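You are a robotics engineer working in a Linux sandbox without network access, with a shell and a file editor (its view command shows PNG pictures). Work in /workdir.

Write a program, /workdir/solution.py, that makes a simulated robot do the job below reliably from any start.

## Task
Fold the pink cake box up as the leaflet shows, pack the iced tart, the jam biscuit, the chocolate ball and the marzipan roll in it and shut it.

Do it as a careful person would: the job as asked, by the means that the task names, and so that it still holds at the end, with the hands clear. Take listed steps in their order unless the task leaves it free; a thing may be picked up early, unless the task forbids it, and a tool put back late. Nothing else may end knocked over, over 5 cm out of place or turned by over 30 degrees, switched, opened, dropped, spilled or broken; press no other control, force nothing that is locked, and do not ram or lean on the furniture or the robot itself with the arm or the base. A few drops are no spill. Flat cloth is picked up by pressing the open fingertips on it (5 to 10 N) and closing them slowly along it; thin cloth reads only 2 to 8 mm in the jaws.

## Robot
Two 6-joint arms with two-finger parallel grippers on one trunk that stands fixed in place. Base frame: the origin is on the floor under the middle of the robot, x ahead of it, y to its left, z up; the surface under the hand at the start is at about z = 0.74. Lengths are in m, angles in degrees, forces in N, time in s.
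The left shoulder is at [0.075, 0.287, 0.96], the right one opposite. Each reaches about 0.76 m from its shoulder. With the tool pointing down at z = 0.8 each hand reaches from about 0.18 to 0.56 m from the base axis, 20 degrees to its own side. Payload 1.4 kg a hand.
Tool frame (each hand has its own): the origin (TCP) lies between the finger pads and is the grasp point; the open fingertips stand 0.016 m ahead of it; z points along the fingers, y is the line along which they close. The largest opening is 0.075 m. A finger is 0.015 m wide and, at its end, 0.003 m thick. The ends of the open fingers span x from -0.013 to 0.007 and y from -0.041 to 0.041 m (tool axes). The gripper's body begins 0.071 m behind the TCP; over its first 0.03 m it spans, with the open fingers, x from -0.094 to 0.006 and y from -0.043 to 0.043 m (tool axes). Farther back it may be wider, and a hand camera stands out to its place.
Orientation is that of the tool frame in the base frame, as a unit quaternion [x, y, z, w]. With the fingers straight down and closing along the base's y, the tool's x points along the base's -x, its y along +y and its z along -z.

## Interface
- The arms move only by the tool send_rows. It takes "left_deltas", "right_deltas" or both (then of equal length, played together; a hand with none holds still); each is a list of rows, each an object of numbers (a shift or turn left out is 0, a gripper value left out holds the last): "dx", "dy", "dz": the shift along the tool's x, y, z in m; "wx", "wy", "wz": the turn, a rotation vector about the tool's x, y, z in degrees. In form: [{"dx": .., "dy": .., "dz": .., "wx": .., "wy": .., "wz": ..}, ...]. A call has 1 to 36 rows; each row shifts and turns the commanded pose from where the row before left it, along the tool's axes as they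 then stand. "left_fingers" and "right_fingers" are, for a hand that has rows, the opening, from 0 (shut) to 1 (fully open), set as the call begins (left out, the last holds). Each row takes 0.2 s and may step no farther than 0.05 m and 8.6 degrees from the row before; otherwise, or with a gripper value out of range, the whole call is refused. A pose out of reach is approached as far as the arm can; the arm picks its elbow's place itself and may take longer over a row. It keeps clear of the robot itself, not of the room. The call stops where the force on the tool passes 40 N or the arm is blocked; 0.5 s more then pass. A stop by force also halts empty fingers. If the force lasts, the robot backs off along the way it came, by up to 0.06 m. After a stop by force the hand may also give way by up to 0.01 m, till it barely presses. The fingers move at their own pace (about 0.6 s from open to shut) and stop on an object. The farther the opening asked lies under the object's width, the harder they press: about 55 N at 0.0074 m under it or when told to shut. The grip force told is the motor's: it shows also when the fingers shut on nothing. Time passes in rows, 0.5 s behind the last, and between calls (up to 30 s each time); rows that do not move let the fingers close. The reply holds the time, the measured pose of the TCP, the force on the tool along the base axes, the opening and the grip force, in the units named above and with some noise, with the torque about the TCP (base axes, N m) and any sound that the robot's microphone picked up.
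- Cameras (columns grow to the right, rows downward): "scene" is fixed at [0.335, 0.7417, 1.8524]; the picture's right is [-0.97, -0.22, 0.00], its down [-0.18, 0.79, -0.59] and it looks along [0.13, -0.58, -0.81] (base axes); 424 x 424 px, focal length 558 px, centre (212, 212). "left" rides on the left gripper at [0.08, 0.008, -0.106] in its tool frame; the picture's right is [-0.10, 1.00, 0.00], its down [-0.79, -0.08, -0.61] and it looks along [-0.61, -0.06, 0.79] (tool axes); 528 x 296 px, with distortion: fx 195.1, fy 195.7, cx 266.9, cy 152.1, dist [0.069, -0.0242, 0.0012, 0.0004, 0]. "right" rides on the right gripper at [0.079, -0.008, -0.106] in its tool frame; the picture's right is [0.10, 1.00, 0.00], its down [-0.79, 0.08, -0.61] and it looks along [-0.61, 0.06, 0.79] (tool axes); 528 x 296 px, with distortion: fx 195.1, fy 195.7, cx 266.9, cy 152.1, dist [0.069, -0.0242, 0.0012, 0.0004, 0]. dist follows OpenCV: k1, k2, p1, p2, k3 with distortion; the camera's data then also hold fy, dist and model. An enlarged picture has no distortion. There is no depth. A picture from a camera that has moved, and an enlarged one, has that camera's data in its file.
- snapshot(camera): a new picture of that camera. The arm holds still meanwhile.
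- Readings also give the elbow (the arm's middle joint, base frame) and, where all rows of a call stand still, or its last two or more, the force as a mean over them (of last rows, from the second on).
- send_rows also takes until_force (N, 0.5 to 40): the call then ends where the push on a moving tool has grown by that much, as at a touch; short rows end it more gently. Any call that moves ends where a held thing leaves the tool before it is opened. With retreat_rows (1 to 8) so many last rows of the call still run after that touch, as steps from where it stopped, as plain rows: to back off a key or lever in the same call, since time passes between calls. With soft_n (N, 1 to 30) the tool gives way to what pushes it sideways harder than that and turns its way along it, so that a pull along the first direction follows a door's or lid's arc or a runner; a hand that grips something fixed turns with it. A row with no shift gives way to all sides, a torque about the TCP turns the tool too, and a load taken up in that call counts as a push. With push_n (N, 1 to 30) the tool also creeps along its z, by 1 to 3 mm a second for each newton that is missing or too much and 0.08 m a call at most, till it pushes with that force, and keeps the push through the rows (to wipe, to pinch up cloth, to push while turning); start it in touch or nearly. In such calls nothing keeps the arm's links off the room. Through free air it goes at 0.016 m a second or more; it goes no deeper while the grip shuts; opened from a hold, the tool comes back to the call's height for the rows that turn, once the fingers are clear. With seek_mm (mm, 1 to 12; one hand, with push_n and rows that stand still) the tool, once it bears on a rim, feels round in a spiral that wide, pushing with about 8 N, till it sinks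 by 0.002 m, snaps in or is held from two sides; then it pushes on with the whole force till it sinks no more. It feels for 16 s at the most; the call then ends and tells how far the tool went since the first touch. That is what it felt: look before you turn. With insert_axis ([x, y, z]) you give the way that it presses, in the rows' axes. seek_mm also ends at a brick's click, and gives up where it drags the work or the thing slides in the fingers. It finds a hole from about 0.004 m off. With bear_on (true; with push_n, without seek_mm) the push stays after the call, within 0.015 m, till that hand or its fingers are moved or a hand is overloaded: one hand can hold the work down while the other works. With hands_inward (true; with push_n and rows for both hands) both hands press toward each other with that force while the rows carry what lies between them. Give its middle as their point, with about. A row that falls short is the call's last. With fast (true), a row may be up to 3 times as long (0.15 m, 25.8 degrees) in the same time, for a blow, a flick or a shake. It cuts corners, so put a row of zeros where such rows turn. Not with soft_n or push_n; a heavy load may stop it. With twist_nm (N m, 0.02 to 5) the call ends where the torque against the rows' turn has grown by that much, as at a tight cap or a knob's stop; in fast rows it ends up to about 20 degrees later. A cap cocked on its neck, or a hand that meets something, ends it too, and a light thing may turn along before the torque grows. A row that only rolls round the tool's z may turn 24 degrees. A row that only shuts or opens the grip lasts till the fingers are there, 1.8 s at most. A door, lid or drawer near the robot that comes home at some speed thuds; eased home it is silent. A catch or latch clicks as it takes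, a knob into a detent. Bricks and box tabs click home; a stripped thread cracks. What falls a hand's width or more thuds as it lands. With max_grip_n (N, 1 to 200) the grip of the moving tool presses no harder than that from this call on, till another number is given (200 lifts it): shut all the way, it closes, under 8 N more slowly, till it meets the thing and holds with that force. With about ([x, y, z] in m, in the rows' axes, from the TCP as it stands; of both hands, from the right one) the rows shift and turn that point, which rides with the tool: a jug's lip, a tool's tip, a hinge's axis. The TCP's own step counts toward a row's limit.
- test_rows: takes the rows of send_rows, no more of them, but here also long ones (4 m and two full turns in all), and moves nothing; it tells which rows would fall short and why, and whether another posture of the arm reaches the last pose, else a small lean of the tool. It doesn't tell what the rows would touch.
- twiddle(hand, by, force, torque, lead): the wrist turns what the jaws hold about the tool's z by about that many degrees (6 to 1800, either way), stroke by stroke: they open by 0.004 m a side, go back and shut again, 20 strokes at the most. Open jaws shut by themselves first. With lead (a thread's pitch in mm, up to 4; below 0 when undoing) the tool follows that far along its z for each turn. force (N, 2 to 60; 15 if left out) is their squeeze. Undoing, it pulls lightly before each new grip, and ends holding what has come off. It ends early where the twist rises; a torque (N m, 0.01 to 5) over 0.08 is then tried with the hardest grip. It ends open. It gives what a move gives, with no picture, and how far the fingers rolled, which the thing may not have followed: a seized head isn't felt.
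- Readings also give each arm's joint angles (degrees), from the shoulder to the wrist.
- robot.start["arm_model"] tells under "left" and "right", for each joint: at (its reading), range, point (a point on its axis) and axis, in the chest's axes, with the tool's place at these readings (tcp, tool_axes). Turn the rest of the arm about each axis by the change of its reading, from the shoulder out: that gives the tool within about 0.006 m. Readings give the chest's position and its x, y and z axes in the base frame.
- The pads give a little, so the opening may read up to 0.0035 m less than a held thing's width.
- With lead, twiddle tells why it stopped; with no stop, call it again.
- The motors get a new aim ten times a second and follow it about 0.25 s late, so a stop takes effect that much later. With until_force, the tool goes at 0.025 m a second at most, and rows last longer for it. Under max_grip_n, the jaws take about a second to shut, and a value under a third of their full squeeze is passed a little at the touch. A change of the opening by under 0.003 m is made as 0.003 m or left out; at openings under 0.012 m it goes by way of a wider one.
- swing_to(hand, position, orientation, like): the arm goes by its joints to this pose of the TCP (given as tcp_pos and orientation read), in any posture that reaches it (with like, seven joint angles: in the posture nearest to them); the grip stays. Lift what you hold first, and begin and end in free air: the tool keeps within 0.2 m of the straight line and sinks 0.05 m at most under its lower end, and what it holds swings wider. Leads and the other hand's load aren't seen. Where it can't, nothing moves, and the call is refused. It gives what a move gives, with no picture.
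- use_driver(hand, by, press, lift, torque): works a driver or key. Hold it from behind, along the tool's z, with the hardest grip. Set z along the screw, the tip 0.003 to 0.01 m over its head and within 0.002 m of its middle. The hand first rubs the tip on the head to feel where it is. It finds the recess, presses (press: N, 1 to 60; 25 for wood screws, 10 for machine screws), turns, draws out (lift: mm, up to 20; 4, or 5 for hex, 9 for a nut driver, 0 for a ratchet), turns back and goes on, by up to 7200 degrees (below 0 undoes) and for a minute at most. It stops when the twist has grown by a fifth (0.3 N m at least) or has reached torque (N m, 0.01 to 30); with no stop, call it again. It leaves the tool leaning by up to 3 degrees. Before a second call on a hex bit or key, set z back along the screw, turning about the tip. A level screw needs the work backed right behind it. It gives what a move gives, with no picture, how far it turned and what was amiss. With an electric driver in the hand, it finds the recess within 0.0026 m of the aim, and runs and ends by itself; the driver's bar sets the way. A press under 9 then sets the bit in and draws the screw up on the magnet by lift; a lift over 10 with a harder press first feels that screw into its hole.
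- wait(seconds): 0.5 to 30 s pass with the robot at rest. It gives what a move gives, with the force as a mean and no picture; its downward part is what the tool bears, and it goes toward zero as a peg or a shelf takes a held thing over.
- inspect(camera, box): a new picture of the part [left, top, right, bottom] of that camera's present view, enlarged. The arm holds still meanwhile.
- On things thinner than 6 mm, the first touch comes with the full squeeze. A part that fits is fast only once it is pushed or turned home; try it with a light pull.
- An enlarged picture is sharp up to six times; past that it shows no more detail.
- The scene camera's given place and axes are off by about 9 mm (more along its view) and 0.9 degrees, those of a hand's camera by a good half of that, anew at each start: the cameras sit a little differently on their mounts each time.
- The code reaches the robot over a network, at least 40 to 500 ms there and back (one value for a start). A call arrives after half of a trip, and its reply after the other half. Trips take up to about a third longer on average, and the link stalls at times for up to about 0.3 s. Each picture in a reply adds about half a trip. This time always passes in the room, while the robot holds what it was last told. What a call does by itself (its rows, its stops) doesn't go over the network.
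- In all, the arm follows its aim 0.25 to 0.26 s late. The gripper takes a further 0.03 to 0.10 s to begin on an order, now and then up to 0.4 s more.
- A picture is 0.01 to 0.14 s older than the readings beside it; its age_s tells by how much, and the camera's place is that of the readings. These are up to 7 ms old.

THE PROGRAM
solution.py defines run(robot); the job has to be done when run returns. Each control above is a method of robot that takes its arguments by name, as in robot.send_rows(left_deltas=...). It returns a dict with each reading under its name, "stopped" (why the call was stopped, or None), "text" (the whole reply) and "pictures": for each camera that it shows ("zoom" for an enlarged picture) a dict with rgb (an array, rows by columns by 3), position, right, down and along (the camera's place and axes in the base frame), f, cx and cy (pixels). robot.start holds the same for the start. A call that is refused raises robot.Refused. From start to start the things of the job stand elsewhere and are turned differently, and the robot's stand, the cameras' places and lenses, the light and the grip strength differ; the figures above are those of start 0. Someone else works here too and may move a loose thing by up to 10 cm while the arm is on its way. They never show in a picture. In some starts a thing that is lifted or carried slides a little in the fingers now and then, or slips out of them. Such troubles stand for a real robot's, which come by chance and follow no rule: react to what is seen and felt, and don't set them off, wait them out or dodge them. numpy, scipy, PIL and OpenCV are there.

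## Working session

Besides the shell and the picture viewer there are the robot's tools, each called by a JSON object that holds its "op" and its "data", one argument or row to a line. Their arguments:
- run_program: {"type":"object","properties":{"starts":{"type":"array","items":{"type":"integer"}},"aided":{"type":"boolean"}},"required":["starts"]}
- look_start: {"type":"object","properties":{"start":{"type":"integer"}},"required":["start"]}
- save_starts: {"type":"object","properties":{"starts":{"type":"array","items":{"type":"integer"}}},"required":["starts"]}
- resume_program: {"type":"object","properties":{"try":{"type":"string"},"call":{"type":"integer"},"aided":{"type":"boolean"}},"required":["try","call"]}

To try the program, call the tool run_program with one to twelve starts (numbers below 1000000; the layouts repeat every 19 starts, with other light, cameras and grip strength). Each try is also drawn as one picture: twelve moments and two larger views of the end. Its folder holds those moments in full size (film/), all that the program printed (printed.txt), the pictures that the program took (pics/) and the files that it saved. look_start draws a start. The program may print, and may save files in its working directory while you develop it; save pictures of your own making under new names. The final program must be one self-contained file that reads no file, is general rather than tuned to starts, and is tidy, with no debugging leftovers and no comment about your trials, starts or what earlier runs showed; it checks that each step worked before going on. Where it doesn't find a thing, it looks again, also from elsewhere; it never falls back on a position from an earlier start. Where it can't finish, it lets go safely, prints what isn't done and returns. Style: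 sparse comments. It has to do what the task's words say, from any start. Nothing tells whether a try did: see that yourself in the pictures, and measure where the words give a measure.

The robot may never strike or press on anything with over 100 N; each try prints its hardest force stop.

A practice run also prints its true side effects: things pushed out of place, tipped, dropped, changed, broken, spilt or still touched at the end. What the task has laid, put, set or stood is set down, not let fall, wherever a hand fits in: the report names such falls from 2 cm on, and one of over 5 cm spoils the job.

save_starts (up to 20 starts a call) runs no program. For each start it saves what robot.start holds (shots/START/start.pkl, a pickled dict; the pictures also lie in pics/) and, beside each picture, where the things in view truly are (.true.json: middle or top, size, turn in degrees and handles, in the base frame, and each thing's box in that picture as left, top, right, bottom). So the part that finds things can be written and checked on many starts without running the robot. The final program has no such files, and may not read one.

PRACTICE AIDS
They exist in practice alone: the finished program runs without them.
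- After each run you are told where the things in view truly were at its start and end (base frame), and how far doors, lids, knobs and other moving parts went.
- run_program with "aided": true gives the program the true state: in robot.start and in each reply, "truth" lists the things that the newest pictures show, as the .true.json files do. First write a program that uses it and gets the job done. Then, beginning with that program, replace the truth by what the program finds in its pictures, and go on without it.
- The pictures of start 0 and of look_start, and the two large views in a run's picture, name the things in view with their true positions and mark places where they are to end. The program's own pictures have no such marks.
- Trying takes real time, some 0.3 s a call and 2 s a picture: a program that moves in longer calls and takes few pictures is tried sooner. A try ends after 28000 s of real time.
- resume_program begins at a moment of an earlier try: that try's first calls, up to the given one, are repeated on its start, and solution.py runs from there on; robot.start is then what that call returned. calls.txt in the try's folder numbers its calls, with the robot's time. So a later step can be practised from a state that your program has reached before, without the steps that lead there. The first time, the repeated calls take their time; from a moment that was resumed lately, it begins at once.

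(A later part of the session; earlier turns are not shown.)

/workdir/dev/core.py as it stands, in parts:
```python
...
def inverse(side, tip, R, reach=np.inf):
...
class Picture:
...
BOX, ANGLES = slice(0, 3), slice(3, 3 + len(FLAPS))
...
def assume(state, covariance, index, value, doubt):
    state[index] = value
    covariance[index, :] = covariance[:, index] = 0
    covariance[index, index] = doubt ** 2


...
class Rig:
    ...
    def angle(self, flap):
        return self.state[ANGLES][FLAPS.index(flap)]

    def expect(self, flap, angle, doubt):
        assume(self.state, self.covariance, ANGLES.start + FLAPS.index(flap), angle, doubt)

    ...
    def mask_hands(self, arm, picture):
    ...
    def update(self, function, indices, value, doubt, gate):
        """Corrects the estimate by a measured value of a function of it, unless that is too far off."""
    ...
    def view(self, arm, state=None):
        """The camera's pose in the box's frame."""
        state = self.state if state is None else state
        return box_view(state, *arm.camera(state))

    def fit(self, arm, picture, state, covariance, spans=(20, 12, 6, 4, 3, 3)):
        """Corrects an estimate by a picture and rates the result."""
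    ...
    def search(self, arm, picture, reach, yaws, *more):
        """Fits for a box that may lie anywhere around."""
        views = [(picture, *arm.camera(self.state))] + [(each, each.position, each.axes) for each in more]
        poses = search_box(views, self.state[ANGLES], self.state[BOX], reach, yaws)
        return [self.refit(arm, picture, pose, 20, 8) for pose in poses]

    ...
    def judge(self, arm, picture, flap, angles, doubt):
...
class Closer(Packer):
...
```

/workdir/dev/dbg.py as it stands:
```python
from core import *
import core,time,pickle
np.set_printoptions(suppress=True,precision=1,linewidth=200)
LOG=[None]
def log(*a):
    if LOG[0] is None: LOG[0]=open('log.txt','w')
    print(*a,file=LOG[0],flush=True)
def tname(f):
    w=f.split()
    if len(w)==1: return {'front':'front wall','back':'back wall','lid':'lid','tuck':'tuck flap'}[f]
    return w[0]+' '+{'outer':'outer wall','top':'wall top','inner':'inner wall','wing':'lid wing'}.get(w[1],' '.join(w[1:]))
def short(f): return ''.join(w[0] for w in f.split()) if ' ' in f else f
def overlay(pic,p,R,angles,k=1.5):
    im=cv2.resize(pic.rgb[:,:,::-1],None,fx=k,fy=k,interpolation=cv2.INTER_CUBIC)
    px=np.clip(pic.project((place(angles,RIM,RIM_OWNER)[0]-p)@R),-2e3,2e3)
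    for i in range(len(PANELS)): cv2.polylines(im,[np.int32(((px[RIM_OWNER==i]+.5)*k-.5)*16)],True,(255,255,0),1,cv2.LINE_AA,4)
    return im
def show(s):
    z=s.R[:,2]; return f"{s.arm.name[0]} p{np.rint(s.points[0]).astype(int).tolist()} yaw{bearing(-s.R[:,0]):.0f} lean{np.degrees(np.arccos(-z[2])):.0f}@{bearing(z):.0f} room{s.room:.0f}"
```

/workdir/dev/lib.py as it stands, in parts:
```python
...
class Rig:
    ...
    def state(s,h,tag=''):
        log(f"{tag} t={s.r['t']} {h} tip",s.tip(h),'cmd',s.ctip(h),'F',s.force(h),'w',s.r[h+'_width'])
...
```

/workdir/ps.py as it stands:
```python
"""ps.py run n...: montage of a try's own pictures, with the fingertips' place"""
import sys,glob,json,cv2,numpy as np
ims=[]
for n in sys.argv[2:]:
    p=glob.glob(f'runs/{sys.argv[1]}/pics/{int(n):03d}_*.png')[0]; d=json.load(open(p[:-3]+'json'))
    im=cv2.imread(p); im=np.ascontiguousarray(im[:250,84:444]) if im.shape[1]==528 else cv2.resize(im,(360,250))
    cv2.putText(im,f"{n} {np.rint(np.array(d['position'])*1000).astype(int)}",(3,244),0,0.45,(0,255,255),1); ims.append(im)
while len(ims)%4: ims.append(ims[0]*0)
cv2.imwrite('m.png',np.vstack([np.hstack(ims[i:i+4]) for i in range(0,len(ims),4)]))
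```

View /workdir/runs/135_start75708/film.png

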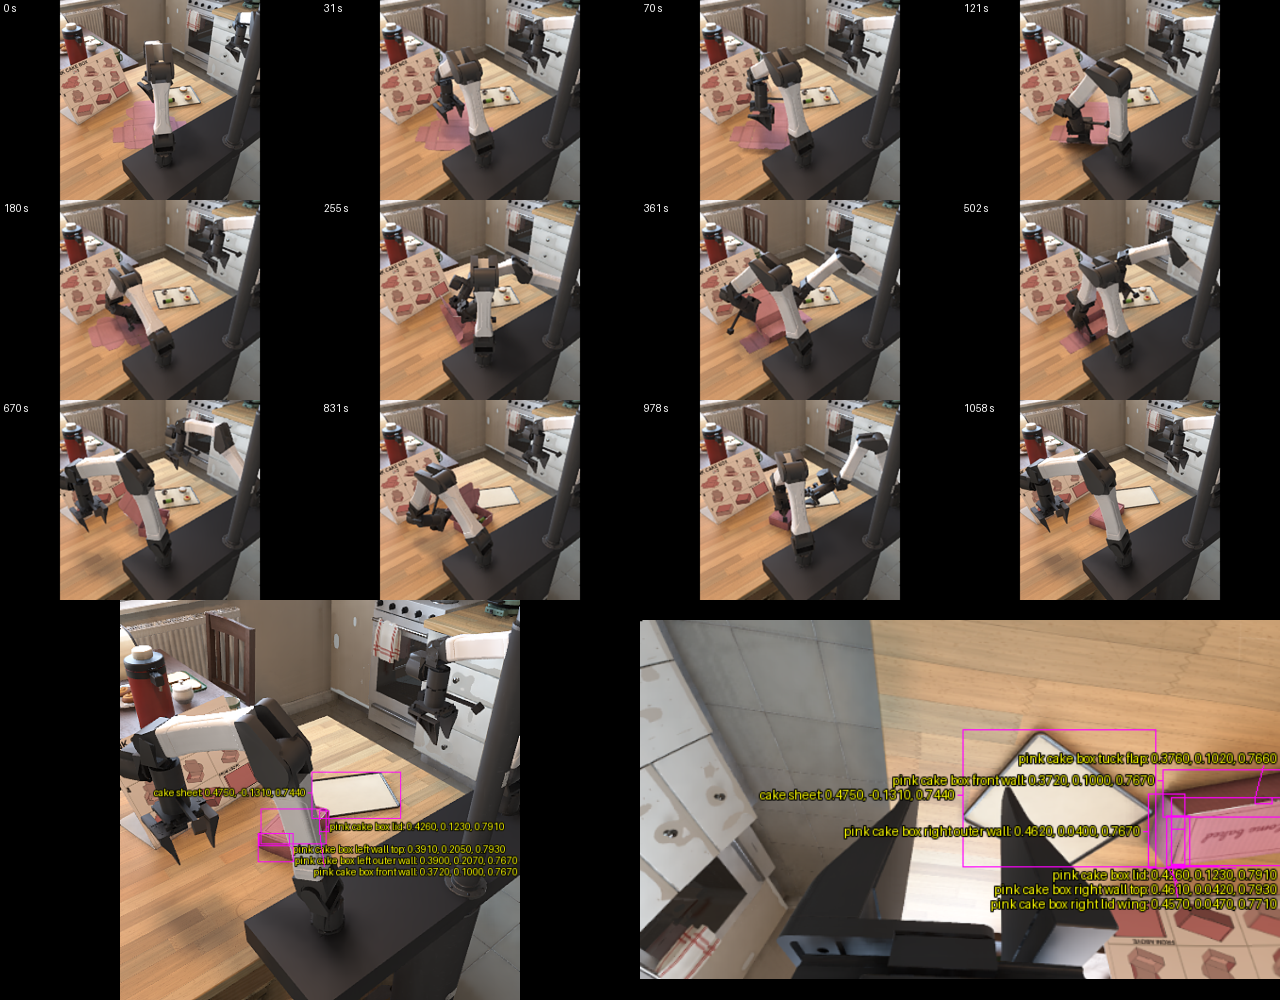

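```bash
cd /workdir && python3 ps.py 135_start75708 544 559 568 571 573 575 577 587 && cp m.png m1.png && python3 ps.py 135_start75809 557 572 581 584 586 588 590 600 && python3 -c "
import cv2,numpy as np
cv2.imwrite('m.png',np.vstack([cv2.imread('m1.png'),cv2.imread('m.png')]))"
```

```text
(no output)
```

View /workdir/m.png

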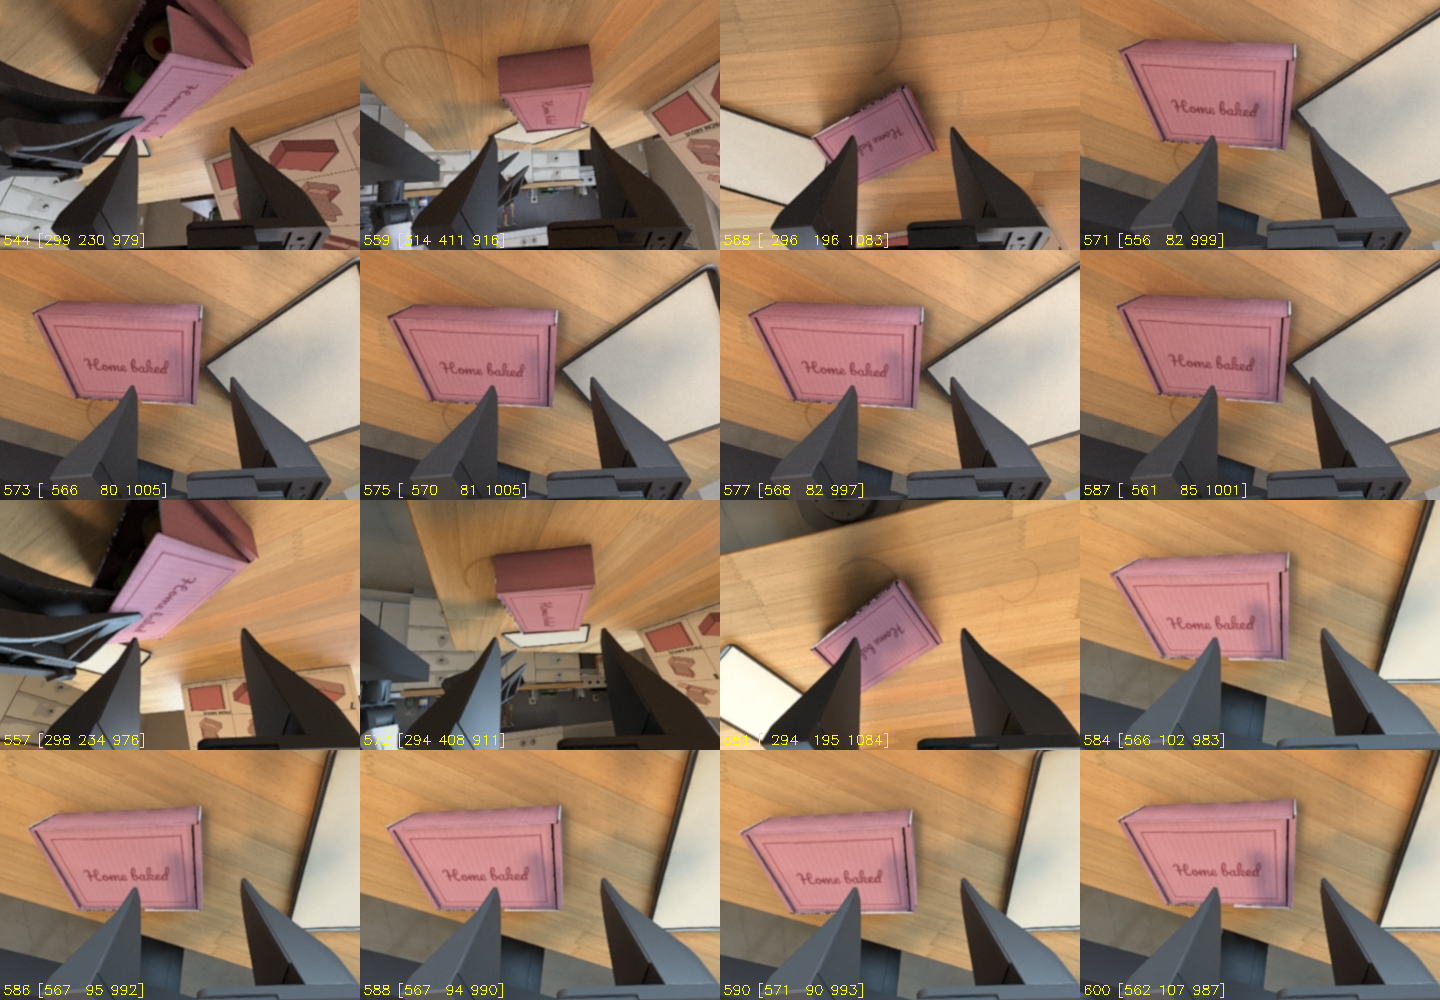

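```bash
cd /workdir && cat > endchk.py <<'E'
import sys,glob,re,copy,os; sys.path.insert(0,'/workdir/dev')
from dbg import *
from multiprocessing import Pool
def load(run,n):
    before,name,data,a,T=pickle.load(open(f'{run}/ov/{n:03d}.pkl','rb'))
    g=Closer.__new__(Closer); g.__dict__.update(copy.deepcopy(before)); arm=getattr(g,name)
    return g,arm,g.mask_hands(arm,Picture(data)),T
def one(item):
    out=[]
    for ang in (91,75,55):
        g,arm,pic,T=load(*item)
        ok=g.judge(arm,pic,'lid',(ang,),5); b=g.best
        out.append(f"{b.score:.0f}@{g.angle('lid'):.0f} n{b.inliers} su{b.surprise:.0f} sp{b.spill:.3f} b{b.bare:.2f} |")
    return item[0][5:],T.get('lid'),*out
items=[]
for f in sorted(glob.glob('runs/1[0-3]*/log.txt')):
    for l in open(f):
        if ' end l ' in l:
            n=int(l.split()[0]); run=f[:-8]
            if os.path.exists(f'{run}/ov/{n:03d}.pkl'): items.append((run,n))
if __name__=='__main__':
  with Pool(2) as p:
    for r in p.imap(one,items): print(*r)
E
timeout 550 python3 endchk.py
```

```text
101_start1903 90.7 567@87 n323 su3 sp0.000 b0.00 | 501@77 n263 su3 sp0.000 b0.01 | 488@76 n258 su20 sp0.000 b0.01 |
101_start2094 90.6 668@89 n410 su9 sp0.000 b0.00 | 674@89 n420 su17 sp0.000 b0.00 | 666@89 n419 su2 sp0.000 b0.00 |
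101_start2288 90.7 653@89 n418 su5 sp0.000 b0.00 | 649@88 n418 su12 sp0.000 b0.00 | 636@89 n416 su4 sp0.000 b0.00 |
101_start2480 90.6 660@89 n425 su6 sp0.000 b0.00 | 661@89 n430 su14 sp0.000 b0.00 | 428@56 n234 su4 sp0.000 b0.12 |
101_start2671 90.7 621@88 n332 su2 sp0.000 b0.00 | 492@69 n221 su3 sp0.000 b0.04 | 480@68 n212 su8 sp0.000 b0.04 |
101_start3057 90.7 653@88 n393 su5 sp0.000 b0.00 | 658@88 n401 su11 sp0.000 b0.00 | 638@87 n399 su46 sp0.000 b0.00 |
101_start3230 90.6 566@88 n311 su2 sp0.000 b0.00 | 484@74 n238 su2 sp0.000 b0.02 | 474@72 n236 su14 sp0.000 b0.03 |
101_start3421 77.2 514@77 n246 su20 sp0.000 b0.00 | 515@75 n242 su10 sp0.000 b0.00 | 500@67 n235 su11 sp0.000 b0.01 |
101_start3616 90.8 672@89 n407 su6 sp0.000 b0.00 | 664@89 n403 su13 sp0.000 b0.00 | 656@89 n406 su4 sp0.000 b0.00 |
101_start3813 90.8 666@88 n421 su4 sp0.000 b0.00 | 659@88 n418 su10 sp0.000 b0.00 | 652@88 n423 su3 sp0.000 b0.00 |
101_start4008 90.8 656@88 n404 su7 sp0.000 b0.00 | 460@75 n226 su5 sp0.000 b0.02 | 445@61 n225 su7 sp0.000 b0.03 |
112_start39997 90.8 701@88 n427 su4 sp0.000 b0.00 | 698@88 n427 su11 sp0.000 b0.00 | 685@89 n426 su3 sp0.000 b0.00 |
112_start40132 90.4 642@89 n383 su5 sp0.000 b0.00 | 639@89 n384 su13 sp0.000 b0.00 | 632@89 n386 su2 sp0.000 b0.00 |
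112_start40268 90.6 665@89 n415 su8 sp0.000 b0.00 | 661@88 n414 su14 sp0.000 b0.00 | 649@89 n412 su4 sp0.000 b0.00 |
112_start40397 90.7 652@88 n388 su10 sp0.000 b0.00 | 478@76 n233 su6 sp0.000 b0.01 | 466@75 n230 su22 sp0.000 b0.02 |
112_start40535 90.7 670@89 n428 su7 sp0.000 b0.00 | 667@89 n428 su14 sp0.000 b0.00 | 660@89 n430 su3 sp0.000 b0.00 |
112_start40669 90.6 681@89 n423 su15 sp0.000 b0.00 | 676@88 n421 su23 sp0.000 b0.00 | 432@66 n212 su18 sp0.000 b0.10 |
112_start40804 90.8 601@87 n347 su4 sp0.000 b0.00 | 472@67 n236 su5 sp0.000 b0.04 | 463@65 n229 su8 sp0.000 b0.04 |
112_start40938 90.7 677@88 n401 su6 sp0.000 b0.00 | 504@76 n249 su3 sp0.000 b0.02 | 487@75 n241 su19 sp0.000 b0.02 |
112_start41072 90.7 599@88 n350 su4 sp0.000 b0.00 | 484@74 n245 su3 sp0.000 b0.03 | 469@72 n237 su15 sp0.000 b0.03 |
112_start41206 90.6 678@90 n418 su9 sp0.000 b0.00 | 675@89 n419 su18 sp0.000 b0.00 | 426@65 n206 su11 sp0.000 b0.08 |
112_start41340 90.7 666@88 n425 su7 sp0.000 b0.00 | 659@88 n421 su13 sp0.000 b0.00 | 648@88 n421 su5 sp0.000 b0.00 |
112_start41474 90.8 668@88 n402 su6 sp0.000 b0.00 | 657@88 n394 su12 sp0.000 b0.00 | 651@88 n400 su5 sp0.000 b0.00 |
119_start51040 90.7 645@89 n400 su9 sp0.000 b0.00 | 642@89 n401 su17 sp0.000 b0.00 | 636@89 n402 su2 sp0.000 b0.00 |
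119_start60022 90.6 441@88 n211 su7 sp0.000 b0.00 | 438@88 n211 su13 sp0.000 b0.00 | 399@55 n172 su6 sp0.000 b0.00 |
119_start60024 90.9 540@87 n278 su7 sp0.000 b0.00 | 490@76 n234 su6 sp0.000 b0.01 | 480@75 n233 su22 sp0.000 b0.01 |
119_start60038 90.6 658@88 n404 su4 sp0.000 b0.00 | 659@88 n408 su11 sp0.000 b0.00 | 445@66 n226 su7 sp0.000 b0.08 |
119_start60095 90.7 663@88 n386 su6 sp0.000 b0.00 | 661@87 n387 su11 sp0.000 b0.00 | 653@88 n391 su4 sp0.000 b0.00 |
127_start70537 90.7 668@89 n410 su6 sp0.000 b0.00 | 664@88 n410 su13 sp0.000 b0.00 | 649@89 n406 su5 sp0.000 b0.00 |
127_start70671 90.6 656@89 n409 su8 sp0.000 b0.00 | 657@89 n413 su17 sp0.000 b0.00 | 654@89 n418 su3 sp0.000 b0.00 |
127_start72019 90.7 645@88 n411 su5 sp0.000 b0.00 | 631@88 n401 su11 sp0.000 b0.00 | 427@57 n232 su2 sp0.000 b0.11 |
127_start72154 90.8 608@88 n348 su4 sp0.000 b0.00 | 474@69 n231 su6 sp0.000 b0.03 | 470@67 n230 su11 sp0.000 b0.03 |
127_start72228 90.6 681@89 n416 su10 sp0.000 b0.00 | 674@88 n412 su16 sp0.000 b0.00 | 669@89 n416 su3 sp0.000 b0.00 |
127_start72340 90.6 665@88 n422 su5 sp0.000 b0.00 | 665@88 n425 su12 sp0.000 b0.00 | 652@88 n423 su4 sp0.000 b0.00 |
127_start72441 90.7 663@89 n402 su8 sp0.000 b0.00 | 659@88 n401 su15 sp0.000 b0.00 | 648@89 n402 su6 sp0.000 b0.00 |
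127_start72566 90.8 673@89 n409 su4 sp0.000 b0.00 | 671@88 n411 su11 sp0.000 b0.00 | 661@89 n412 su3 sp0.000 b0.00 |
127_start72653 90.8 680@88 n408 su6 sp0.000 b0.00 | 673@87 n404 su11 sp0.000 b0.00 | 467@54 n234 su3 sp0.000 b0.06 |
127_start72788 90.7 645@87 n350 su4 sp0.000 b0.00 | 498@70 n221 su3 sp0.000 b0.03 | 483@66 n213 su7 sp0.000 b0.03 |
127_start72851 90.7 688@88 n426 su4 sp0.000 b0.00 | 679@88 n421 su10 sp0.000 b0.00 | 675@88 n428 su4 sp0.000 b0.00 |
127_start72970 90.7 637@89 n399 su6 sp0.000 b0.00 | 638@89 n404 su13 sp0.000 b0.00 | 625@89 n402 su5 sp0.000 b0.00 |
130_start73104 90.7 637@88 n376 su2 sp0.000 b0.00 | 632@88 n374 su8 sp0.000 b0.00 | 473@68 n235 su8 sp0.000 b0.05 |
130_start73508 90.7 661@88 n401 su7 sp0.000 b0.00 | 656@87 n399 su12 sp0.000 b0.00 | 644@88 n399 su6 sp0.000 b0.00 |
130_start74013 90.6 657@88 n438 su4 sp0.000 b0.00 | 654@88 n439 su11 sp0.000 b0.00 | 642@88 n437 su2 sp0.000 b0.00 |
134_start74013 90.7 630@88 n413 su4 sp0.000 b0.00 | 629@88 n415 su10 sp0.000 b0.00 | 618@88 n415 su3 sp0.000 b0.00 |
```

```bash
cd /workdir && grep -n "def fit_box" -B2 -A75 src/b_vision.py; grep -n "^EDGE\|^RIM\|^FACE\|def place\|def panel_frames" -A6 src/a_geometry.py | head -120
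```

```text
137-
138-
139:def fit_box(picture, position, axes, angles, covariance, spans):
140-    """Corrects the camera's pose in the box's frame and the flaps' angles, whose joint covariance is given.
141-    Returns the correction, its covariance and how many rim points agree with it."""
142-    prior = np.linalg.inv(covariance)
143-    change, information, inliers = np.zeros(len(prior)), prior, 0
144-    for span in spans:
145-        p, R, a = position + change[:3], turn(change[3:6]) @ axes, angles + change[6:]
146-        local, owners, pixels, normals = picture.match_outline(p, R, a, span)
147-        if len(local) < 12:
148-            return change, np.linalg.inv(information), 0
149-
150-        def misfit(d):
151-            points = place(angles + d[6:], local, owners)[0] - position - d[:3]
152-            return np.sum((picture.project(points @ turn(d[3:6]) @ axes) - pixels) * normals, 1)
153-
154-        error = misfit(change)
155-        J = np.array([(misfit(change + 0.01 * e) - error) / 0.01 for e in np.eye(len(prior))]).T
156-        error, origin = error - J @ change, change
157-        for k in range(10):
158-            weights = 0.4 / (1 + ((error + J @ change) / max(0.8, span / 3 * 0.75 ** k)) ** 2)
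159-            information = J.T @ (J * weights[:, None]) + prior
160-            change = -np.linalg.solve(information, J.T @ (weights * error))
161-        inliers = int(np.sum(np.abs(misfit(change)) < 1.3))
162-        if span <= 6 and np.abs(J @ (change - origin)).max() < 0.5:
163-            break
164-    return change, np.linalg.inv(information), inliers
165-
166-
167-def search_box(views, angles, centre, reach, yaws):
168-    """The box poses (x, y, yaw) around centre that best cover the pink in views of (picture, position, axes)."""
169-    points = place(angles, FACE, FACE_OWNER)[0]
170-    shifts = np.mgrid[-reach:reach + 1:12, -reach:reach + 1:12, 0:1].reshape(3, -1).T + vec(*centre[:2], TABLE)
171-    best = []
172-    for yaw in yaws:
173-        score = 0
174-        for picture, position, axes in views:
175-            worth = cv2.GaussianBlur(np.where(picture.evidence < 0, -2, picture.evidence).astype(np.float32), (0, 0), 3)
176-            seen = np.float32((shifts - position) @ axes)[:, None] + np.float32(points @ rot(Z, yaw).T @ axes)
177-            area = (np.linalg.norm(position - shifts.mean(0)) / np.maximum(seen[..., 2], 80)) ** 2
178-            score = score + np.sum(picture.lookup(worth, picture.project(seen)) * area, 1)
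179-        best.append((score.max(), *shifts[score.argmax(), :2], yaw))
180-    best = np.array(best)
181-    peaks = (best[:, 0] >= np.roll(best[:, 0], 1)) & (best[:, 0] >= np.roll(best[:, 0], -1))
182-    return best[peaks][np.argsort(-best[peaks, 0])][:3, 1:]
183-
184-
185-# ---------------------------------------------------------------- the cakes
186-
187-# Colours as yellowness, redness, lightness and speckle against the tray's.
188-PAPER, ICING, PASTRY, DOUGH, JAM, SPRINKLED, DIPPED, MARZIPAN = np.array([
189-    [0.08, 0.05, -0.25, 0], [-0.12, -0.04, 0.08, 0], [0.35, 0.2, -0.1, 0], [0.31, 0.1, -0.08, 0],
190-    [0.05, 0.55, -0.18, 0], [0, 0.05, -0.42, 0.45], [0, 0.07, -0.4, 0], [0.4, -0.28, -0.17, 0]])
191-TRAY, FLOOR = TABLE + 4, TABLE + CARD
192-GROUNDS = {TRAY: np.zeros(4), TABLE: vec(0.22, 0.15, -0.06, 0), FLOOR: vec(-0.05, 0.4, -0.2, 0)}
193-# A cake's shape is a pile of (colour, rings as radius and place along its axis); the roll lies on its side.
194-Cake = namedtuple('Cake', 'width height spot shape')
195-CAKES = {
196-    'iced tart': Cake(54, 25, (26, -35), [
197-        (PAPER, (20, 0), (26.5, 15)), (PASTRY, (25.5, 15), (24.5, 21)), (ICING, (21.5, 22), (17, 25))]),
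198-    'jam biscuit': Cake(48, 24, (-22, 30), [
199-        (PAPER, (18, 0), (23.5, 11)), (DOUGH, (22.5, 11), (21.5, 17), (15, 23)), (JAM, (9.5, 24))]),
200-    'chocolate ball': Cake(42, 30, (24, 45), [
201-        (PAPER, (15, 0), (19, 11)), (SPRINKLED, (17, 11), (15, 19), (6, 27))]),
202-    'marzipan roll': Cake(26, 25, (-25, -36), [
203-        (DIPPED, (13, -33), (13, -20)), (MARZIPAN, (12.5, -20), (12.5, 20)), (DIPPED, (13, 20), (13, 33))]),
204-}
205-RING = np.array([heading(angle) for angle in range(0, 360, 15)])
206-Find = namedtuple('Find', 'score foot axis')
207-
208-
209-def draw_cake(cake, foot, axis, eye, pixel):
210-    """How a cake looks from eye, cast on the level 15 above its foot, and the mask of it and its surroundings."""
211-    half, centre = int(64 / pixel), foot + 15 * Z
212-    mask = np.zeros((2 * half + 1, 2 * half + 1), np.uint8)
213-    image = np.float32(mask[..., None] + GROUNDS[foot[2]])
214-    base, R = foot, np.eye(3)
186:def panel_frames(angles):
187-    """Where each panel's flat coordinates lie in the box's frame, for the angles of FLAPS."""
188-    frames = {'floor': (CARD / 2 * Z, np.eye(3))}
189-    for name, angle in zip(FLAPS, angles):
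190-        parent, point, axis, _ = PANELS[name]
191-        (o, R), Q = frames[parent], turn(axis * angle)
192-        frames[name] = (o + R @ (point - Q @ point), R @ Q)
--
215:RIM, RIM_STEP, RIM_OWNER = rim_points(5)
216:FACE, FACE_OWNER = face_points(16)
217-
218-
219:def place(angles, points, owners):
220-    origins, axes = map(np.array, zip(*panel_frames(angles).values()))
221-    return origins[owners] + np.einsum('nij,nj->ni', axes[owners], points), axes[owners]
222-
223-
```

```bash
cd /workdir && cat runs/135_start75708/pics/559_left.json | head -c 900; echo; sed -n 1,135p src/c_rig.py
```

```text
{"position": [0.3136, 0.4111, 0.9159], "right": [0.9517, 0.2913, 0.0968], "down": [-0.0313, -0.2214, 0.9747], "along": [0.3054, -0.9307, -0.2016], "f": 195.1, "cx": 266.9, "cy": 152.1, "fy": 195.7, "dist": [0.069, -0.0242, 0.0012, 0.0004, 0], "model": "radial", "age_s": 0.039}
# ---------------------------------------------------------------- the robot and what it knows

BOX, ANGLES = slice(0, 3), slice(3, 3 + len(FLAPS))
Fit = namedtuple('Fit', 'score inliers spill bare surprise state covariance')
FINGER_APEXES = np.array([[3, -38.75, -2.3], [3, 38.75, -2.3]])


class Arm:
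    def __init__(self, name, start):
        self.name, self.side = name, 1 if name == 'left' else -1
        first = ANGLES.stop + (12 if self.side < 0 else 0)
        self.offsets, self.mount_errors = slice(first, first + 6), slice(first + 6, first + 12)
        self.read(start)
        self.command = self.sent = self.reading
        self.sag, self.drag, self.adrift = np.zeros(6), np.zeros(6), False
        self.looked_from = self.joints
        self.calibrations = 0
        (tip, R), picture = self.reading, Picture(start['pictures'][name])
        self.mount = R.T @ (picture.position - tip), R.T @ picture.axes

    def read(self, reply):
        R = Rotation.from_quat(reply[self.name + '_orientation']).as_matrix()
        self.reading = np.array(reply[self.name + '_tcp_pos']) * 1000 + R @ TIP, R
        self.joints = inverse(self.side, *self.reading)
        self.width, self.squeeze = reply[self.name + '_width'] * 1000, reply[self.name + '_gripper_force']

    def lead(self, pose):
        """Takes a pose as the next command; returns what to send so that sag and friction are made up for."""
        joints = inverse(self.side, *pose, REACH)
        step = joints - inverse(self.side, *self.command, REACH)
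        self.drag = np.clip(self.drag + step / 2, -JOINT_DRAG, JOINT_DRAG)
        self.command = pose
        return forward(self.side, np.clip(joints + self.sag + self.drag, JOINT_RANGE[:, 0] + 1, JOINT_RANGE[:, 1] - 1))

    def trim(self):
        """Learns the joints' sag while the hand bears on nothing, or after a stop where the command lies."""
        self.sag = inverse(self.side, *self.sent) - self.joints - self.drag
        if self.adrift or np.abs(self.sag).max() > 2.5:
            self.command, self.sent = self.reading, forward(self.side, self.joints + self.drag)
            self.sag, self.adrift = np.zeros(6), False

    def halt(self):
        self.command = self.sent = self.reading
        self.adrift = True

    def camera_mount(self, state):
        errors = state[self.mount_errors]
        return self.mount[0] + errors[:3], turn(errors[3:]) @ self.mount[1]

    def camera(self, state, joints=None):
        tip, R = forward(self.side, (self.joints if joints is None else joints) + state[self.offsets])
        position, axes = self.camera_mount(state)
        return tip + R @ position, R @ axes


def box_frame(state):
    return vec(state[0], state[1], TABLE), rot(Z, state[2])


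def box_view(state, position, axes):
    o, B = box_frame(state)
    return B.T @ (position - o), B.T @ axes


def assume(state, covariance, index, value, doubt):
    state[index] = value
    covariance[index, :] = covariance[:, index] = 0
    covariance[index, index] = doubt ** 2


def linearise(function, state, indices):
    value = function(state)
    J = np.zeros((len(value), len(state)))
    for i in indices:
        J[:, i] = (function(state + 0.01 * np.eye(len(state))[i]) - value) / 0.01
    return J


def rows_between(start, goal, step, swing):
    """Rows that take the fingertips straight to the goal, each with the pose it ends in."""
    (tip0, R0), (tip1, R1) = start, goal
    w = rotvec(R0.T @ R1)
    n = max(1, int(np.ceil(max(np.linalg.norm(tip1 - tip0) / step, np.linalg.norm(w) / swing))))
    poses = [(tip0 + (tip1 - tip0) * k / n, R0 @ turn(w * k / n)) for k in range(n + 1)]
    rows = []
    for (a, A), (b, B) in zip(poses, poses[1:]):
        shift = A.T @ (b - B @ TIP - a + A @ TIP) / 1000
        rows.append((dict(zip(('dx', 'dy', 'dz', 'wx', 'wy', 'wz'), map(float, (*shift, *w / n)))), (b, B)))
    return rows


class Rig:
    """Keeps one Kalman estimate of the box's pose, its flaps' angles and each arm's joint and camera errors."""

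    def __init__(self, robot):
        self.robot = robot
        self.left, self.right = self.arms = [Arm(name, robot.start) for name in ('left', 'right')]
        self.state = np.zeros(ANGLES.stop + 24)
        arm_errors = [1.2, 1.2, 1.2, 1.8, 1.8, 1.8, 4, 4, 4, 0.35, 0.35, 0.35]
        self.covariance = np.diag(vec(100, 100, 30, *[0.05] * len(FLAPS), *arm_errors * 2) ** 2)
        self.stopped, self.clicks, self.fixed = None, 0, set()

    def angle(self, flap):
        return self.state[ANGLES][FLAPS.index(flap)]

    def expect(self, flap, angle, doubt):
        assume(self.state, self.covariance, ANGLES.start + FLAPS.index(flap), angle, doubt)

    def fix(self, *flaps):
        for flap in flaps:
            self.expect(flap, 89.5, 0.6)
            self.fixed.add(flap)

    def loosen(self, shift, yaw):
        self.covariance[BOX, BOX] += np.diag([shift, shift, yaw]) ** 2

    def angles(self, shape):
        return [shape.get(flap, angle) for flap, angle in zip(FLAPS, self.state[ANGLES])]

    def on(self, panel, point, shape=None):
        """Where a point of the flat blank lies in the box's frame, as it's folded now or with some other angles."""
        o, R = panel_frames(self.angles(shape or {}))[panel]
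        return o + R @ point

    def to_world(self, point, R):
        o, B = box_frame(self.state)
        return o + B @ point, B @ R

    def pose(self, arm):
        """Where the fingertips truly are, in the base frame."""
        return forward(arm.side, arm.joints + self.state[arm.offsets])

    def where(self, arm, at=O):
        (o, B), (tip, R) = box_frame(self.state), self.pose(arm)
        return B.T @ (tip + R @ at - o)
```

```bash
cd /workdir && sed -n 1,137p src/b_vision.py; cat dev/dbg.py | head -60
```

```text
# ---------------------------------------------------------------- pictures

CARD_REDNESS = 0.39


def pink_card(rgb):
    """Each pixel's pinkness against the card's, which pixels are pink, and how much red each may have lost."""
    red, green, blue = np.moveaxis(np.log(rgb + 8), 2, 0)
    # In strong light the red burns out first; it's restored from the green.
    lost = np.clip((red - np.percentile(red, 99.8) + 0.125) / 0.065, 0, 1) * np.maximum(green + CARD_REDNESS - red, 0)
    pinkness = 0.6 * (red + lost) + blue - 1.6 * green
    reddish = (red + lost > green + 0.15) & (rgb.max(2) > 45)
    candidates = pinkness[reddish & (red > green + 0.14) & (pinkness > 0.12) & (rgb.max(2) > 90)]
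    pinkness -= np.median(candidates) if len(candidates) > 500 else 0.25
    return pinkness, cv2.morphologyEx(np.uint8(reddish & (pinkness > -0.11)), cv2.MORPH_OPEN, np.ones((3, 3))) > 0, lost


class Picture:
    def __init__(self, data):
        self.rgb = np.asarray(data['rgb'])
        self.position = np.array(data['position']) * 1000
        self.axes = Rotation.from_matrix(np.c_[data['right'], data['down'], data['along']]).as_matrix()
        self.focal = vec(data['f'], data.get('fy', data['f']))
        self.centre = vec(data['cx'], data['cy']) - 0.5
        self.distortion = np.array(data.get('dist', [0] * 5), float)
        self.smooth = cv2.GaussianBlur(self.rgb.astype(np.float32), (0, 0), 0.7)
        self.brightness = self.smooth.max(2)
        self.dark = self.brightness < 0.45 * np.percentile(self.brightness, 75)
        self.pinkness, self.pink, self.lost_red = pink_card(self.smooth)
        self.hidden = np.zeros(self.pink.shape, np.uint8)
        self.hide([], 0)

    def project(self, points):
        """Pixels of points given in the camera's axes."""
        xy = points[..., :2] / np.maximum(points[..., 2:], 2)
        r2 = np.minimum(np.sum(xy * xy, -1, keepdims=True), 3)
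        k1, k2, p1, p2, _ = self.distortion
        xy = xy * (1 + k1 * r2 + k2 * r2 * r2 + 2 * (xy @ [p2, p1])[..., None] * (r2 < 3)) + r2 * [p2, p1]
        return self.centre + self.focal * xy

    def hide(self, hulls, margin):
        """Marks where parts of the robot, given by points in the camera's axes, may cover things."""
        for hull in hulls:
            if hull[:, 2].max() > 20:
                outline = cv2.convexHull(np.int32(np.clip(self.project(hull), -1e4, 1e4)))
                cv2.fillConvexPoly(self.hidden, outline, 1)
                cv2.polylines(self.hidden, [outline], True, 1, 2 * margin)
        self.pink &= ~(self.dark & (self.hidden > 0))
        self.evidence = np.where(self.pink, self.lost_red < 0.245, np.where(self.dark, 0, -1)).astype(np.int8)

    def holds(self, pixels, border=0):
        return np.all((pixels >= border) & (pixels <= np.array(self.rgb.shape[1::-1]) - 1 - border), -1)

    def lookup(self, image, pixels):
        """The image's value at each pixel, 0 outside of it."""
        inside = self.holds(pixels)
        u, v = np.moveaxis(np.rint(pixels * inside[..., None]).astype(int), -1, 0)
        return image[v, u] * inside

    def silhouette(self, position, axes, angles):
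        pixels = self.project((place(angles, RIM, RIM_OWNER)[0] - position) @ axes)
        pixels = np.int32(np.clip(pixels, -2e4, 2e4) * 8)
        mask = np.zeros(self.rgb.shape[:2], np.uint8)
        for i in range(len(PANELS)):
            cv2.fillPoly(mask, [pixels[RIM_OWNER == i]], 1, shift=3)
        return mask

    def agreement(self, position, axes, angles):
        return int(np.sum(self.evidence * self.silhouette(position, axes, angles)))

    def match_outline(self, position, axes, angles, span):
        """The rim points on the box's silhouette, with the pixel and normal of the pink edge nearest to each."""
        points, frames = place(angles, RIM + RIM_STEP / 2, RIM_OWNER)
        facing = np.sign(np.sum(frames[:, :, 2] * (position - points), 1))[:, None]
        points = points + facing * frames[:, :, 2] * CARD / 2
        pixels = self.project((points - position) @ axes)
        ahead = points + 0.2 * np.einsum('nij,nj->ni', frames, RIM_STEP)
        normals = (self.project((ahead - position) @ axes) - pixels)[:, ::-1] * [-1, 1]
        normals /= np.linalg.norm(normals, axis=1, keepdims=True) + 1e-9
        mask = self.silhouette(position, axes, angles).astype(int)
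        side = self.lookup(mask, pixels - 3.5 * normals) - self.lookup(mask, pixels + 3.5 * normals)
        use = np.flatnonzero((side != 0) & self.holds(pixels, 5) & ((points - position) @ axes[:, 2] > 40))
        pixels, normals = pixels[use], normals[use] * side[use, None]
        offsets = np.arange(-span - 3, span + 3.1, 0.5)
        where = np.moveaxis(pixels[:, None] + offsets[:, None] * normals[:, None], -1, 0)[::-1]
        pinkness = map_coordinates(self.pinkness, where, order=1, mode='nearest')
        brightness = map_coordinates(self.brightness, where, order=1, mode='nearest')
        slope = -2 * gaussian_filter1d(pinkness, 2, order=1, axis=1)
        hidden = map_coordinates(self.hidden, where, order=0, mode='nearest') > 0
        lit = np.roll(brightness, -6, 1) > 0.6 * np.roll(brightness, 6, 1)
        beyond = self.lookup(self.pink, np.moveaxis(where[::-1], 0, -1) + 7 * normals[:, None])
        usable = (lit | ~hidden) & (np.roll(pinkness, 6, 1) > -0.13) & (beyond == 0)
        usable[:, :6] = usable[:, -6:] = False
        best = np.argmax(slope * usable * np.exp(-0.35 * (offsets / span) ** 2), 1).clip(1, len(offsets) - 2)
        rows = np.arange(len(use))
        a, b, c = (slope[rows, best + k] for k in (-1, 0, 1))
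        shift = offsets[best] + np.clip(0.25 * (a - c) / np.minimum(a - 2 * b + c, -1e-9), -0.5, 0.5)
        found = (b > 0.035) & usable[rows, best]
        local = (RIM + RIM_STEP / 2 + facing * Z * CARD / 2)[use][found]
        return local, RIM_OWNER[use][found], (pixels + shift[:, None] * normals)[found], normals[found]

    def fingertips(self, expected):
        """The pixels where the flanks of the two open fingers meet, or None against a busy background."""
        grey = cv2.GaussianBlur(self.rgb.astype(np.float32).max(2), (0, 0), 0.5)
        tips = []
        for u0, v0 in np.rint(expected).astype(int):
            patch = grey[v0 - 22:v0 + 45, u0 - 35:u0 + 36]
            finger, ground = np.percentile(patch[-12:], 10), np.median(patch[:15])
            labels = cv2.connectedComponents(np.uint8(patch < finger + 0.45 * (ground - finger)))[1]
            if not labels[-1].any():
                return None
            blob = labels == np.bincount(labels[-1][labels[-1] > 0]).argmax()
            top = np.flatnonzero(blob.any(1))[0]
            if not 2 <= top <= 42:
                return None
            rows, flanks = np.arange(top + 4, top + 20), []
            for row in rows:
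                columns = np.flatnonzero(blob[row])
                if columns[0] < 5 or columns[-1] > 65:
                    return None
                for column, way in ((columns[0], -1), (columns[-1], 1)):
                    profile = patch[row, column + way * np.arange(-2, 5)]
                    low, high = min(profile[:3].min(), patch[row, columns].min() + 15), profile[-2:].mean()
                    below = np.flatnonzero(profile[:-1] < (low + high) / 2)
                    if len(below) == 0 or high - low < 25:
                        return None
                    k = below[-1]
                    part = ((low + high) / 2 - profile[k]) / max(profile[k + 1] - profile[k], 1e-3)
                    flanks.append(column + way * (k - 2 + part))
            flanks = np.reshape(flanks, (-1, 2))
            slopes, starts = np.polyfit(rows, flanks, 1)
            if np.std(rows[:, None] * slopes + starts - flanks, 0).max() > 0.5:
                return None
            row = (7 - (starts[1] - starts[0])) / (slopes[1] - slopes[0])
            tips.append((u0 - 35 + np.mean(slopes * row + starts), v0 - 22 + row))
        return np.array(tips)

from core import *
import core,time,pickle
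np.set_printoptions(suppress=True,precision=1,linewidth=200)
LOG=[None]
def log(*a):
    if LOG[0] is None: LOG[0]=open('log.txt','w')
    print(*a,file=LOG[0],flush=True)
def tname(f):
    w=f.split()
    if len(w)==1: return {'front':'front wall','back':'back wall','lid':'lid','tuck':'tuck flap'}[f]
    return w[0]+' '+{'outer':'outer wall','top':'wall top','inner':'inner wall','wing':'lid wing'}.get(w[1],' '.join(w[1:]))
def short(f): return ''.join(w[0] for w in f.split()) if ' ' in f else f
def overlay(pic,p,R,angles,k=1.5):
    im=cv2.resize(pic.rgb[:,:,::-1],None,fx=k,fy=k,interpolation=cv2.INTER_CUBIC)
    px=np.clip(pic.project((place(angles,RIM,RIM_OWNER)[0]-p)@R),-2e3,2e3)
    for i in range(len(PANELS)): cv2.polylines(im,[np.int32(((px[RIM_OWNER==i]+.5)*k-.5)*16)],True,(255,255,0),1,cv2.LINE_AA,4)
    return im
def show(s):
    z=s.R[:,2]; return f"{s.arm.name[0]} p{np.rint(s.points[0]).astype(int).tolist()} yaw{bearing(-s.R[:,0]):.0f} lean{np.degrees(np.arccos(-z[2])):.0f}@{bearing(z):.0f} room{s.room:.0f}"
```

```bash
cd /workdir && cat > endchk2.py <<'E'
from endchk import *
import json
def final_pic(run):
    for p in sorted(glob.glob(f'{run}/pics/*_left.json'),key=lambda p:int(os.path.basename(p).split('_')[0])):
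        d=json.load(open(p)); n=int(os.path.basename(p).split('_')[0])
        if n>450 and d['position'][1]>0.36 and d['position'][2]<0.945 and d['along'][1]<-0.85 and d['down'][2]>0.9:
            d['rgb']=cv2.imread(p[:-4]+'png')[:,:,::-1]; yield n,d
def base(d,lid=91):
    g,arm,_,_=load(*items[-1]); cov=g.covariance.copy()
    pic=Picture(d); R=pic.axes@arm.mount[1].T; arm.joints=inverse(1,pic.position-R@arm.mount[0],R)
    g.state[arm.offsets]=0; g.state[arm.mount_errors]=0
    for k,i in enumerate(range(arm.offsets.start,arm.mount_errors.stop)): assume(g.state,g.covariance,i,0,[1.2,1.2,1.2,1.8,1.8,1.8,4,4,4,.35,.35,.35][k])
    g.expect('lid',lid,1)
    pic=g.mask_hands(arm,pic); g.state[BOX]=420,130,22
    fits=g.search(arm,pic,72,22+np.arange(-18,19,6))
    rng=np.random.default_rng(0)
    for _ in range(8):
        b=max(fits,key=lambda f:f.score); s=b.state.copy(); s[BOX]+=rng.normal(size=3)*[3,3,1.5]
        fits.append(g.fit(arm,pic,s,g.covariance))
    b=max(fits,key=lambda f:f.score); g.state=b.state; g.covariance=cov
    return g,arm,pic,b
def mk(job):
    run,n,d,lid=job
    g,arm,pic,b=base(d,lid)
    pickle.dump((g.__dict__,d),open(f'endset/{run[5:]}_{n}.pkl','wb'))
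    return run,n,b.inliers,round(b.score),g.state[BOX],g.angle('lid')
if __name__=='__main__':
    os.makedirs('endset',exist_ok=True)
    jobs=[(run,n,d,75 if run=='runs/129_start74013' else 91) for k in('113','120','129','135') for run in sorted(glob.glob(f'runs/{k}_*')) for n,d in final_pic(run)]
    with Pool(2) as p:
        for r in p.imap(mk,jobs): print(*r)
E
OMP_NUM_THREADS=1 timeout 570 python3 endchk2.py
```

```text
runs/113_start50004 523 307 499 [362.5 162.3  14.9] 88.30520829220494
runs/113_start50004 525 238 447 [362.6 160.2  20. ] 88.51989997391327
runs/113_start50004 563 443 698 [426.3 146.9  28.1] 87.95779759433287
runs/113_start50214 524 294 498 [370.1 146.   16.4] 88.21472998322355
runs/113_start50214 562 445 716 [436.7 135.3  31.3] 88.3995933929876
runs/113_start50424 481 306 455 [366.9 171.2  17.9] 88.26755066768753
runs/113_start50424 483 250 474 [375.7 154.6  22.2] 87.78485170988559
runs/113_start50424 522 363 631 [432.1 142.1  27.4] 87.6007120835836
runs/113_start50617 501 257 480 [373.4 161.9  17.5] 88.05164460976982
runs/113_start50617 541 427 693 [436.1 146.6  30.6] 88.14403860703928
runs/113_start50830 510 293 524 [367.4 146.8  16.5] 88.10778320331357
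runs/113_start50830 550 448 698 [419.3 140.3  29.5] 87.97027412010752
runs/113_start51253 499 312 497 [364.5 152.3  18.3] 88.15298607759311
runs/113_start51253 538 443 691 [421.5 141.9  25.7] 87.96355277363364
runs/113_start51470 497 293 511 [382.3 154.   19.7] 87.8644433643134
runs/113_start51470 535 434 687 [436.5 133.   27.6] 88.06955527446247
runs/113_start51661 533 250 483 [366.5 151.4  16.4] 88.02943251047071
runs/113_start51661 572 266 496 [403.6 179.9  21.2] 87.98463374626147
runs/113_start51872 525 238 454 [368.8 172.5  18.2] 87.82752965678885
runs/113_start51872 564 443 712 [435.6 164.9  34.2] 88.28967838012994
runs/113_start52083 531 269 502 [378.3 152.7  18.7] 88.39069967260346
runs/113_start52083 569 444 699 [431.9 140.7  27.4] 88.20812860185876
runs/113_start52295 506 240 473 [391.2 144.3  19.6] 88.21122795889485
runs/113_start52295 546 451 679 [423.6 120.2  25.1] 87.82363483037042
runs/120_start70001 502 297 507 [347.9 150.6  12.7] 87.87456293712556
runs/120_start70001 541 446 690 [399.  139.2  26.7] 87.97063629610011
runs/120_start70135 525 295 531 [367.7 149.8  16.9] 88.47803949241238
runs/120_start70135 563 443 679 [421.3 130.7  28.9] 88.24702944873327
runs/120_start70269 504 309 545 [375.5 149.   17.6] 88.04440471298828
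runs/120_start70269 544 448 714 [435.2 138.1  29.5] 88.24271849438404
runs/120_start70403 480 168 372 [368.5 170.5  12.4] 87.15776969232412
runs/120_start70403 518 408 668 [405.  126.6  22.2] 88.00078455367849
runs/120_start70537 502 305 511 [356.3 156.7  14.9] 87.87957871068961
runs/120_start70537 541 440 698 [426.3 144.6  29.3] 88.39194955736319
runs/120_start70671 616 317 505 [363.1 157.4  17.7] 88.38685909393573
runs/120_start70671 655 460 718 [418.4 147.4  31.8] 88.1700405610221
runs/120_start70805 506 301 514 [358.  156.9  15.3] 88.15917963647658
runs/120_start70805 508 311 519 [356.  154.5  19. ] 88.03709524275942
runs/120_start70805 547 371 616 [416.  138.7  26.7] 87.92986978484814
runs/120_start70939 511 290 525 [360.  138.6  14.3] 87.79604938408603
runs/120_start70939 550 257 510 [427.3 141.7  19.3] 86.92940729246
runs/120_start71073 524 273 466 [358.8 153.4  14. ] 88.15272159165059
runs/120_start71073 526 245 462 [364.5 153.8  18.3] 88.13444637237083
runs/120_start71073 565 403 662 [419.9 130.2  25.7] 87.9673797463455
runs/120_start71207 500 296 532 [357.6 145.7  12.3] 87.46147207914326
runs/120_start71207 538 378 627 [405.8 110.3  22.4] 88.22885352542703
runs/120_start71341 488 360 594 [343.8 149.5  12.2] 88.40352306382232
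runs/120_start71341 490 276 487 [348.4 148.1  17.4] 87.91931664629683
runs/120_start71341 529 446 675 [402.5 131.6  24.3] 88.21806803894304
runs/120_start71475 522 357 562 [383.8 119.7  17.9] 89.07904693544528
runs/120_start71475 560 448 660 [439.2 109.6  26.8] 88.38274019847113
runs/129_start73003 491 254 513 [383.  153.4  18. ] 88.32944517663968
runs/129_start73003 532 442 673 [404.7 131.1  28.6] 88.47842337301178
runs/129_start73104 583 192 423 [369.1 167.7  17.5] 88.38766226186014
runs/129_start73104 623 364 630 [415.4 137.4  25.3] 87.64661357059282
runs/129_start73205 493 263 516 [361.4 162.8  15.7] 88.15510130994204
runs/129_start73205 495 240 478 [364.  162.6  18.8] 87.70742566372687
runs/129_start73205 535 418 663 [413.5 140.3  24.7] 87.97577889015422
runs/129_start73306 539 281 499 [367.2 146.1  15.6] 88.01080417894477
runs/129_start73306 579 446 707 [432.3 137.3  27.8] 87.97329741728055
runs/129_start73407 505 298 524 [343.4 165.5  13. ] 88.42260966497429
runs/129_start73407 508 200 429 [359.8 169.5  19.3] 88.60023771596106
runs/129_start73407 547 438 691 [388.9 135.8  23.4] 88.02998983368566
runs/129_start73508 675 254 458 [384.7 140.8  18.9] 88.13122790385569
runs/129_start73508 713 446 698 [412.6 109.2  21.5] 87.98326930802212
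runs/129_start73609 501 145 353 [386.  170.7  18.6] 88.3308653557801
runs/129_start73609 540 434 698 [428.3 140.6  29.4] 88.11312359753076
runs/129_start73710 510 284 507 [343.4 154.7  12.3] 87.99310628319765
runs/129_start73710 550 445 702 [403.7 134.4  26.4] 88.01769318174718
runs/129_start73811 553 230 416 [378.3 165.7  18.8] 88.49136723001136
runs/129_start73811 593 445 709 [419.8 147.   27.3] 87.93611607644691
runs/129_start73912 505 309 521 [381.4 150.   19.3] 88.63883647623665
runs/129_start73912 543 452 693 [435.8 150.1  27.8] 88.22653694884735
runs/129_start74013 482 225 436 [370.  132.9  16.2] 79.02730176202783
runs/129_start74013 522 257 498 [417.8 141.9  10.6] 75.97586777601238
runs/129_start74114 509 230 490 [345.5 191.4  11.7] 87.71344994679878
runs/129_start74114 548 351 630 [411.5 129.   23.9] 88.10280998916393
runs/135_start75001 491 180 395 [372.4 180.9  13.2] 92.08801755953404
runs/135_start75001 493 172 417 [349.9 156.9  14.2] 87.61520016950844
runs/135_start75001 531 441 708 [417.5 130.2  27.2] 88.35385670633956
runs/135_start75102 511 309 522 [353.3 163.9  13. ] 88.75895738448668
runs/135_start75102 551 360 613 [397.9 107.1  19.8] 88.41714327984515
runs/135_start75203 519 248 490 [384.3 168.3  19.2] 88.4652977699033
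runs/135_start75203 557 244 517 [414.2 188.7  21.5] 88.99733740818404
runs/135_start75304 572 233 445 [377.  151.9  17. ] 88.46107553316587
runs/135_start75304 611 443 688 [432.8 133.4  28. ] 88.0080895607564
runs/135_start75405 500 296 518 [369.3 152.8  16.3] 88.36095005936255
runs/135_start75405 539 396 673 [438.2 142.   31.5] 88.16681492806968
runs/135_start75506 505 328 554 [367.6 134.3  15.4] 87.63013475444974
runs/135_start75506 544 284 493 [412.5 148.   21.3] 88.6847187951866
runs/135_start75607 492 288 501 [363.  178.   16.9] 89.07184118307417
runs/135_start75607 531 425 674 [425.9 133.5  25.8] 87.81476959538996
runs/135_start75708 519 324 547 [378.3 128.9  16.5] 88.27031108500391
runs/135_start75708 559 242 472 [440.5 137.3  20.2] 87.12056649225673
runs/135_start75809 533 298 541 [387.8 150.4  20.9] 88.52403351234953
runs/135_start75809 572 331 574 [420.  169.   33.5] 88.46829127780622
runs/135_start75910 496 297 527 [370.7 153.1  18.3] 87.93439238369231
runs/135_start75910 534 412 654 [413.3 136.8  24.2] 88.16211573687777
runs/135_start76011 525 324 560 [352.6 155.3  13.3] 87.99936098294073
runs/135_start76011 527 279 521 [362.7 158.6  18.5] 87.91011874754624
runs/135_start76011 565 384 647 [416.4 140.1  26.1] 87.76217250709851
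runs/135_start76112 483 290 526 [370.7 161.2  18.5] 87.98515170250305
runs/135_start76112 521 442 716 [417.6 145.8  25.8] 88.08080193341262
```

```bash
cd /workdir && cat > endchk3.py <<'E'
from endchk import *
def get(name):
    s,d=pickle.load(open(f'endset/{name}.pkl','rb')); g=Closer.__new__(Closer); g.__dict__.update(s)
    return g,g.left,g.mask_hands(g.left,Picture(d))
if __name__=='__main__':
    ims=[]
    for name in sys.argv[1:]:
        g,arm,pic=get(name); im=overlay(pic,*g.view(arm),g.state[ANGLES],4)
        raw=cv2.resize(pic.rgb[:,:,::-1],None,fx=4,fy=4,interpolation=cv2.INTER_CUBIC)
        pk=cv2.cvtColor(cv2.resize(np.uint8(np.clip(pic.pinkness*300+180,0,255)),None,fx=4,fy=4,interpolation=cv2.INTER_CUBIC),cv2.COLOR_GRAY2BGR)
        ims.append(np.hstack([x[140:600,820:1320] for x in (raw,im,pk)]))
    cv2.imwrite('m.png',np.vstack(ims))
E
python3 endchk3.py 135_start75708_559 135_start75809_572 135_start75001_531 129_start74013_522
```

```text
(no output)
```

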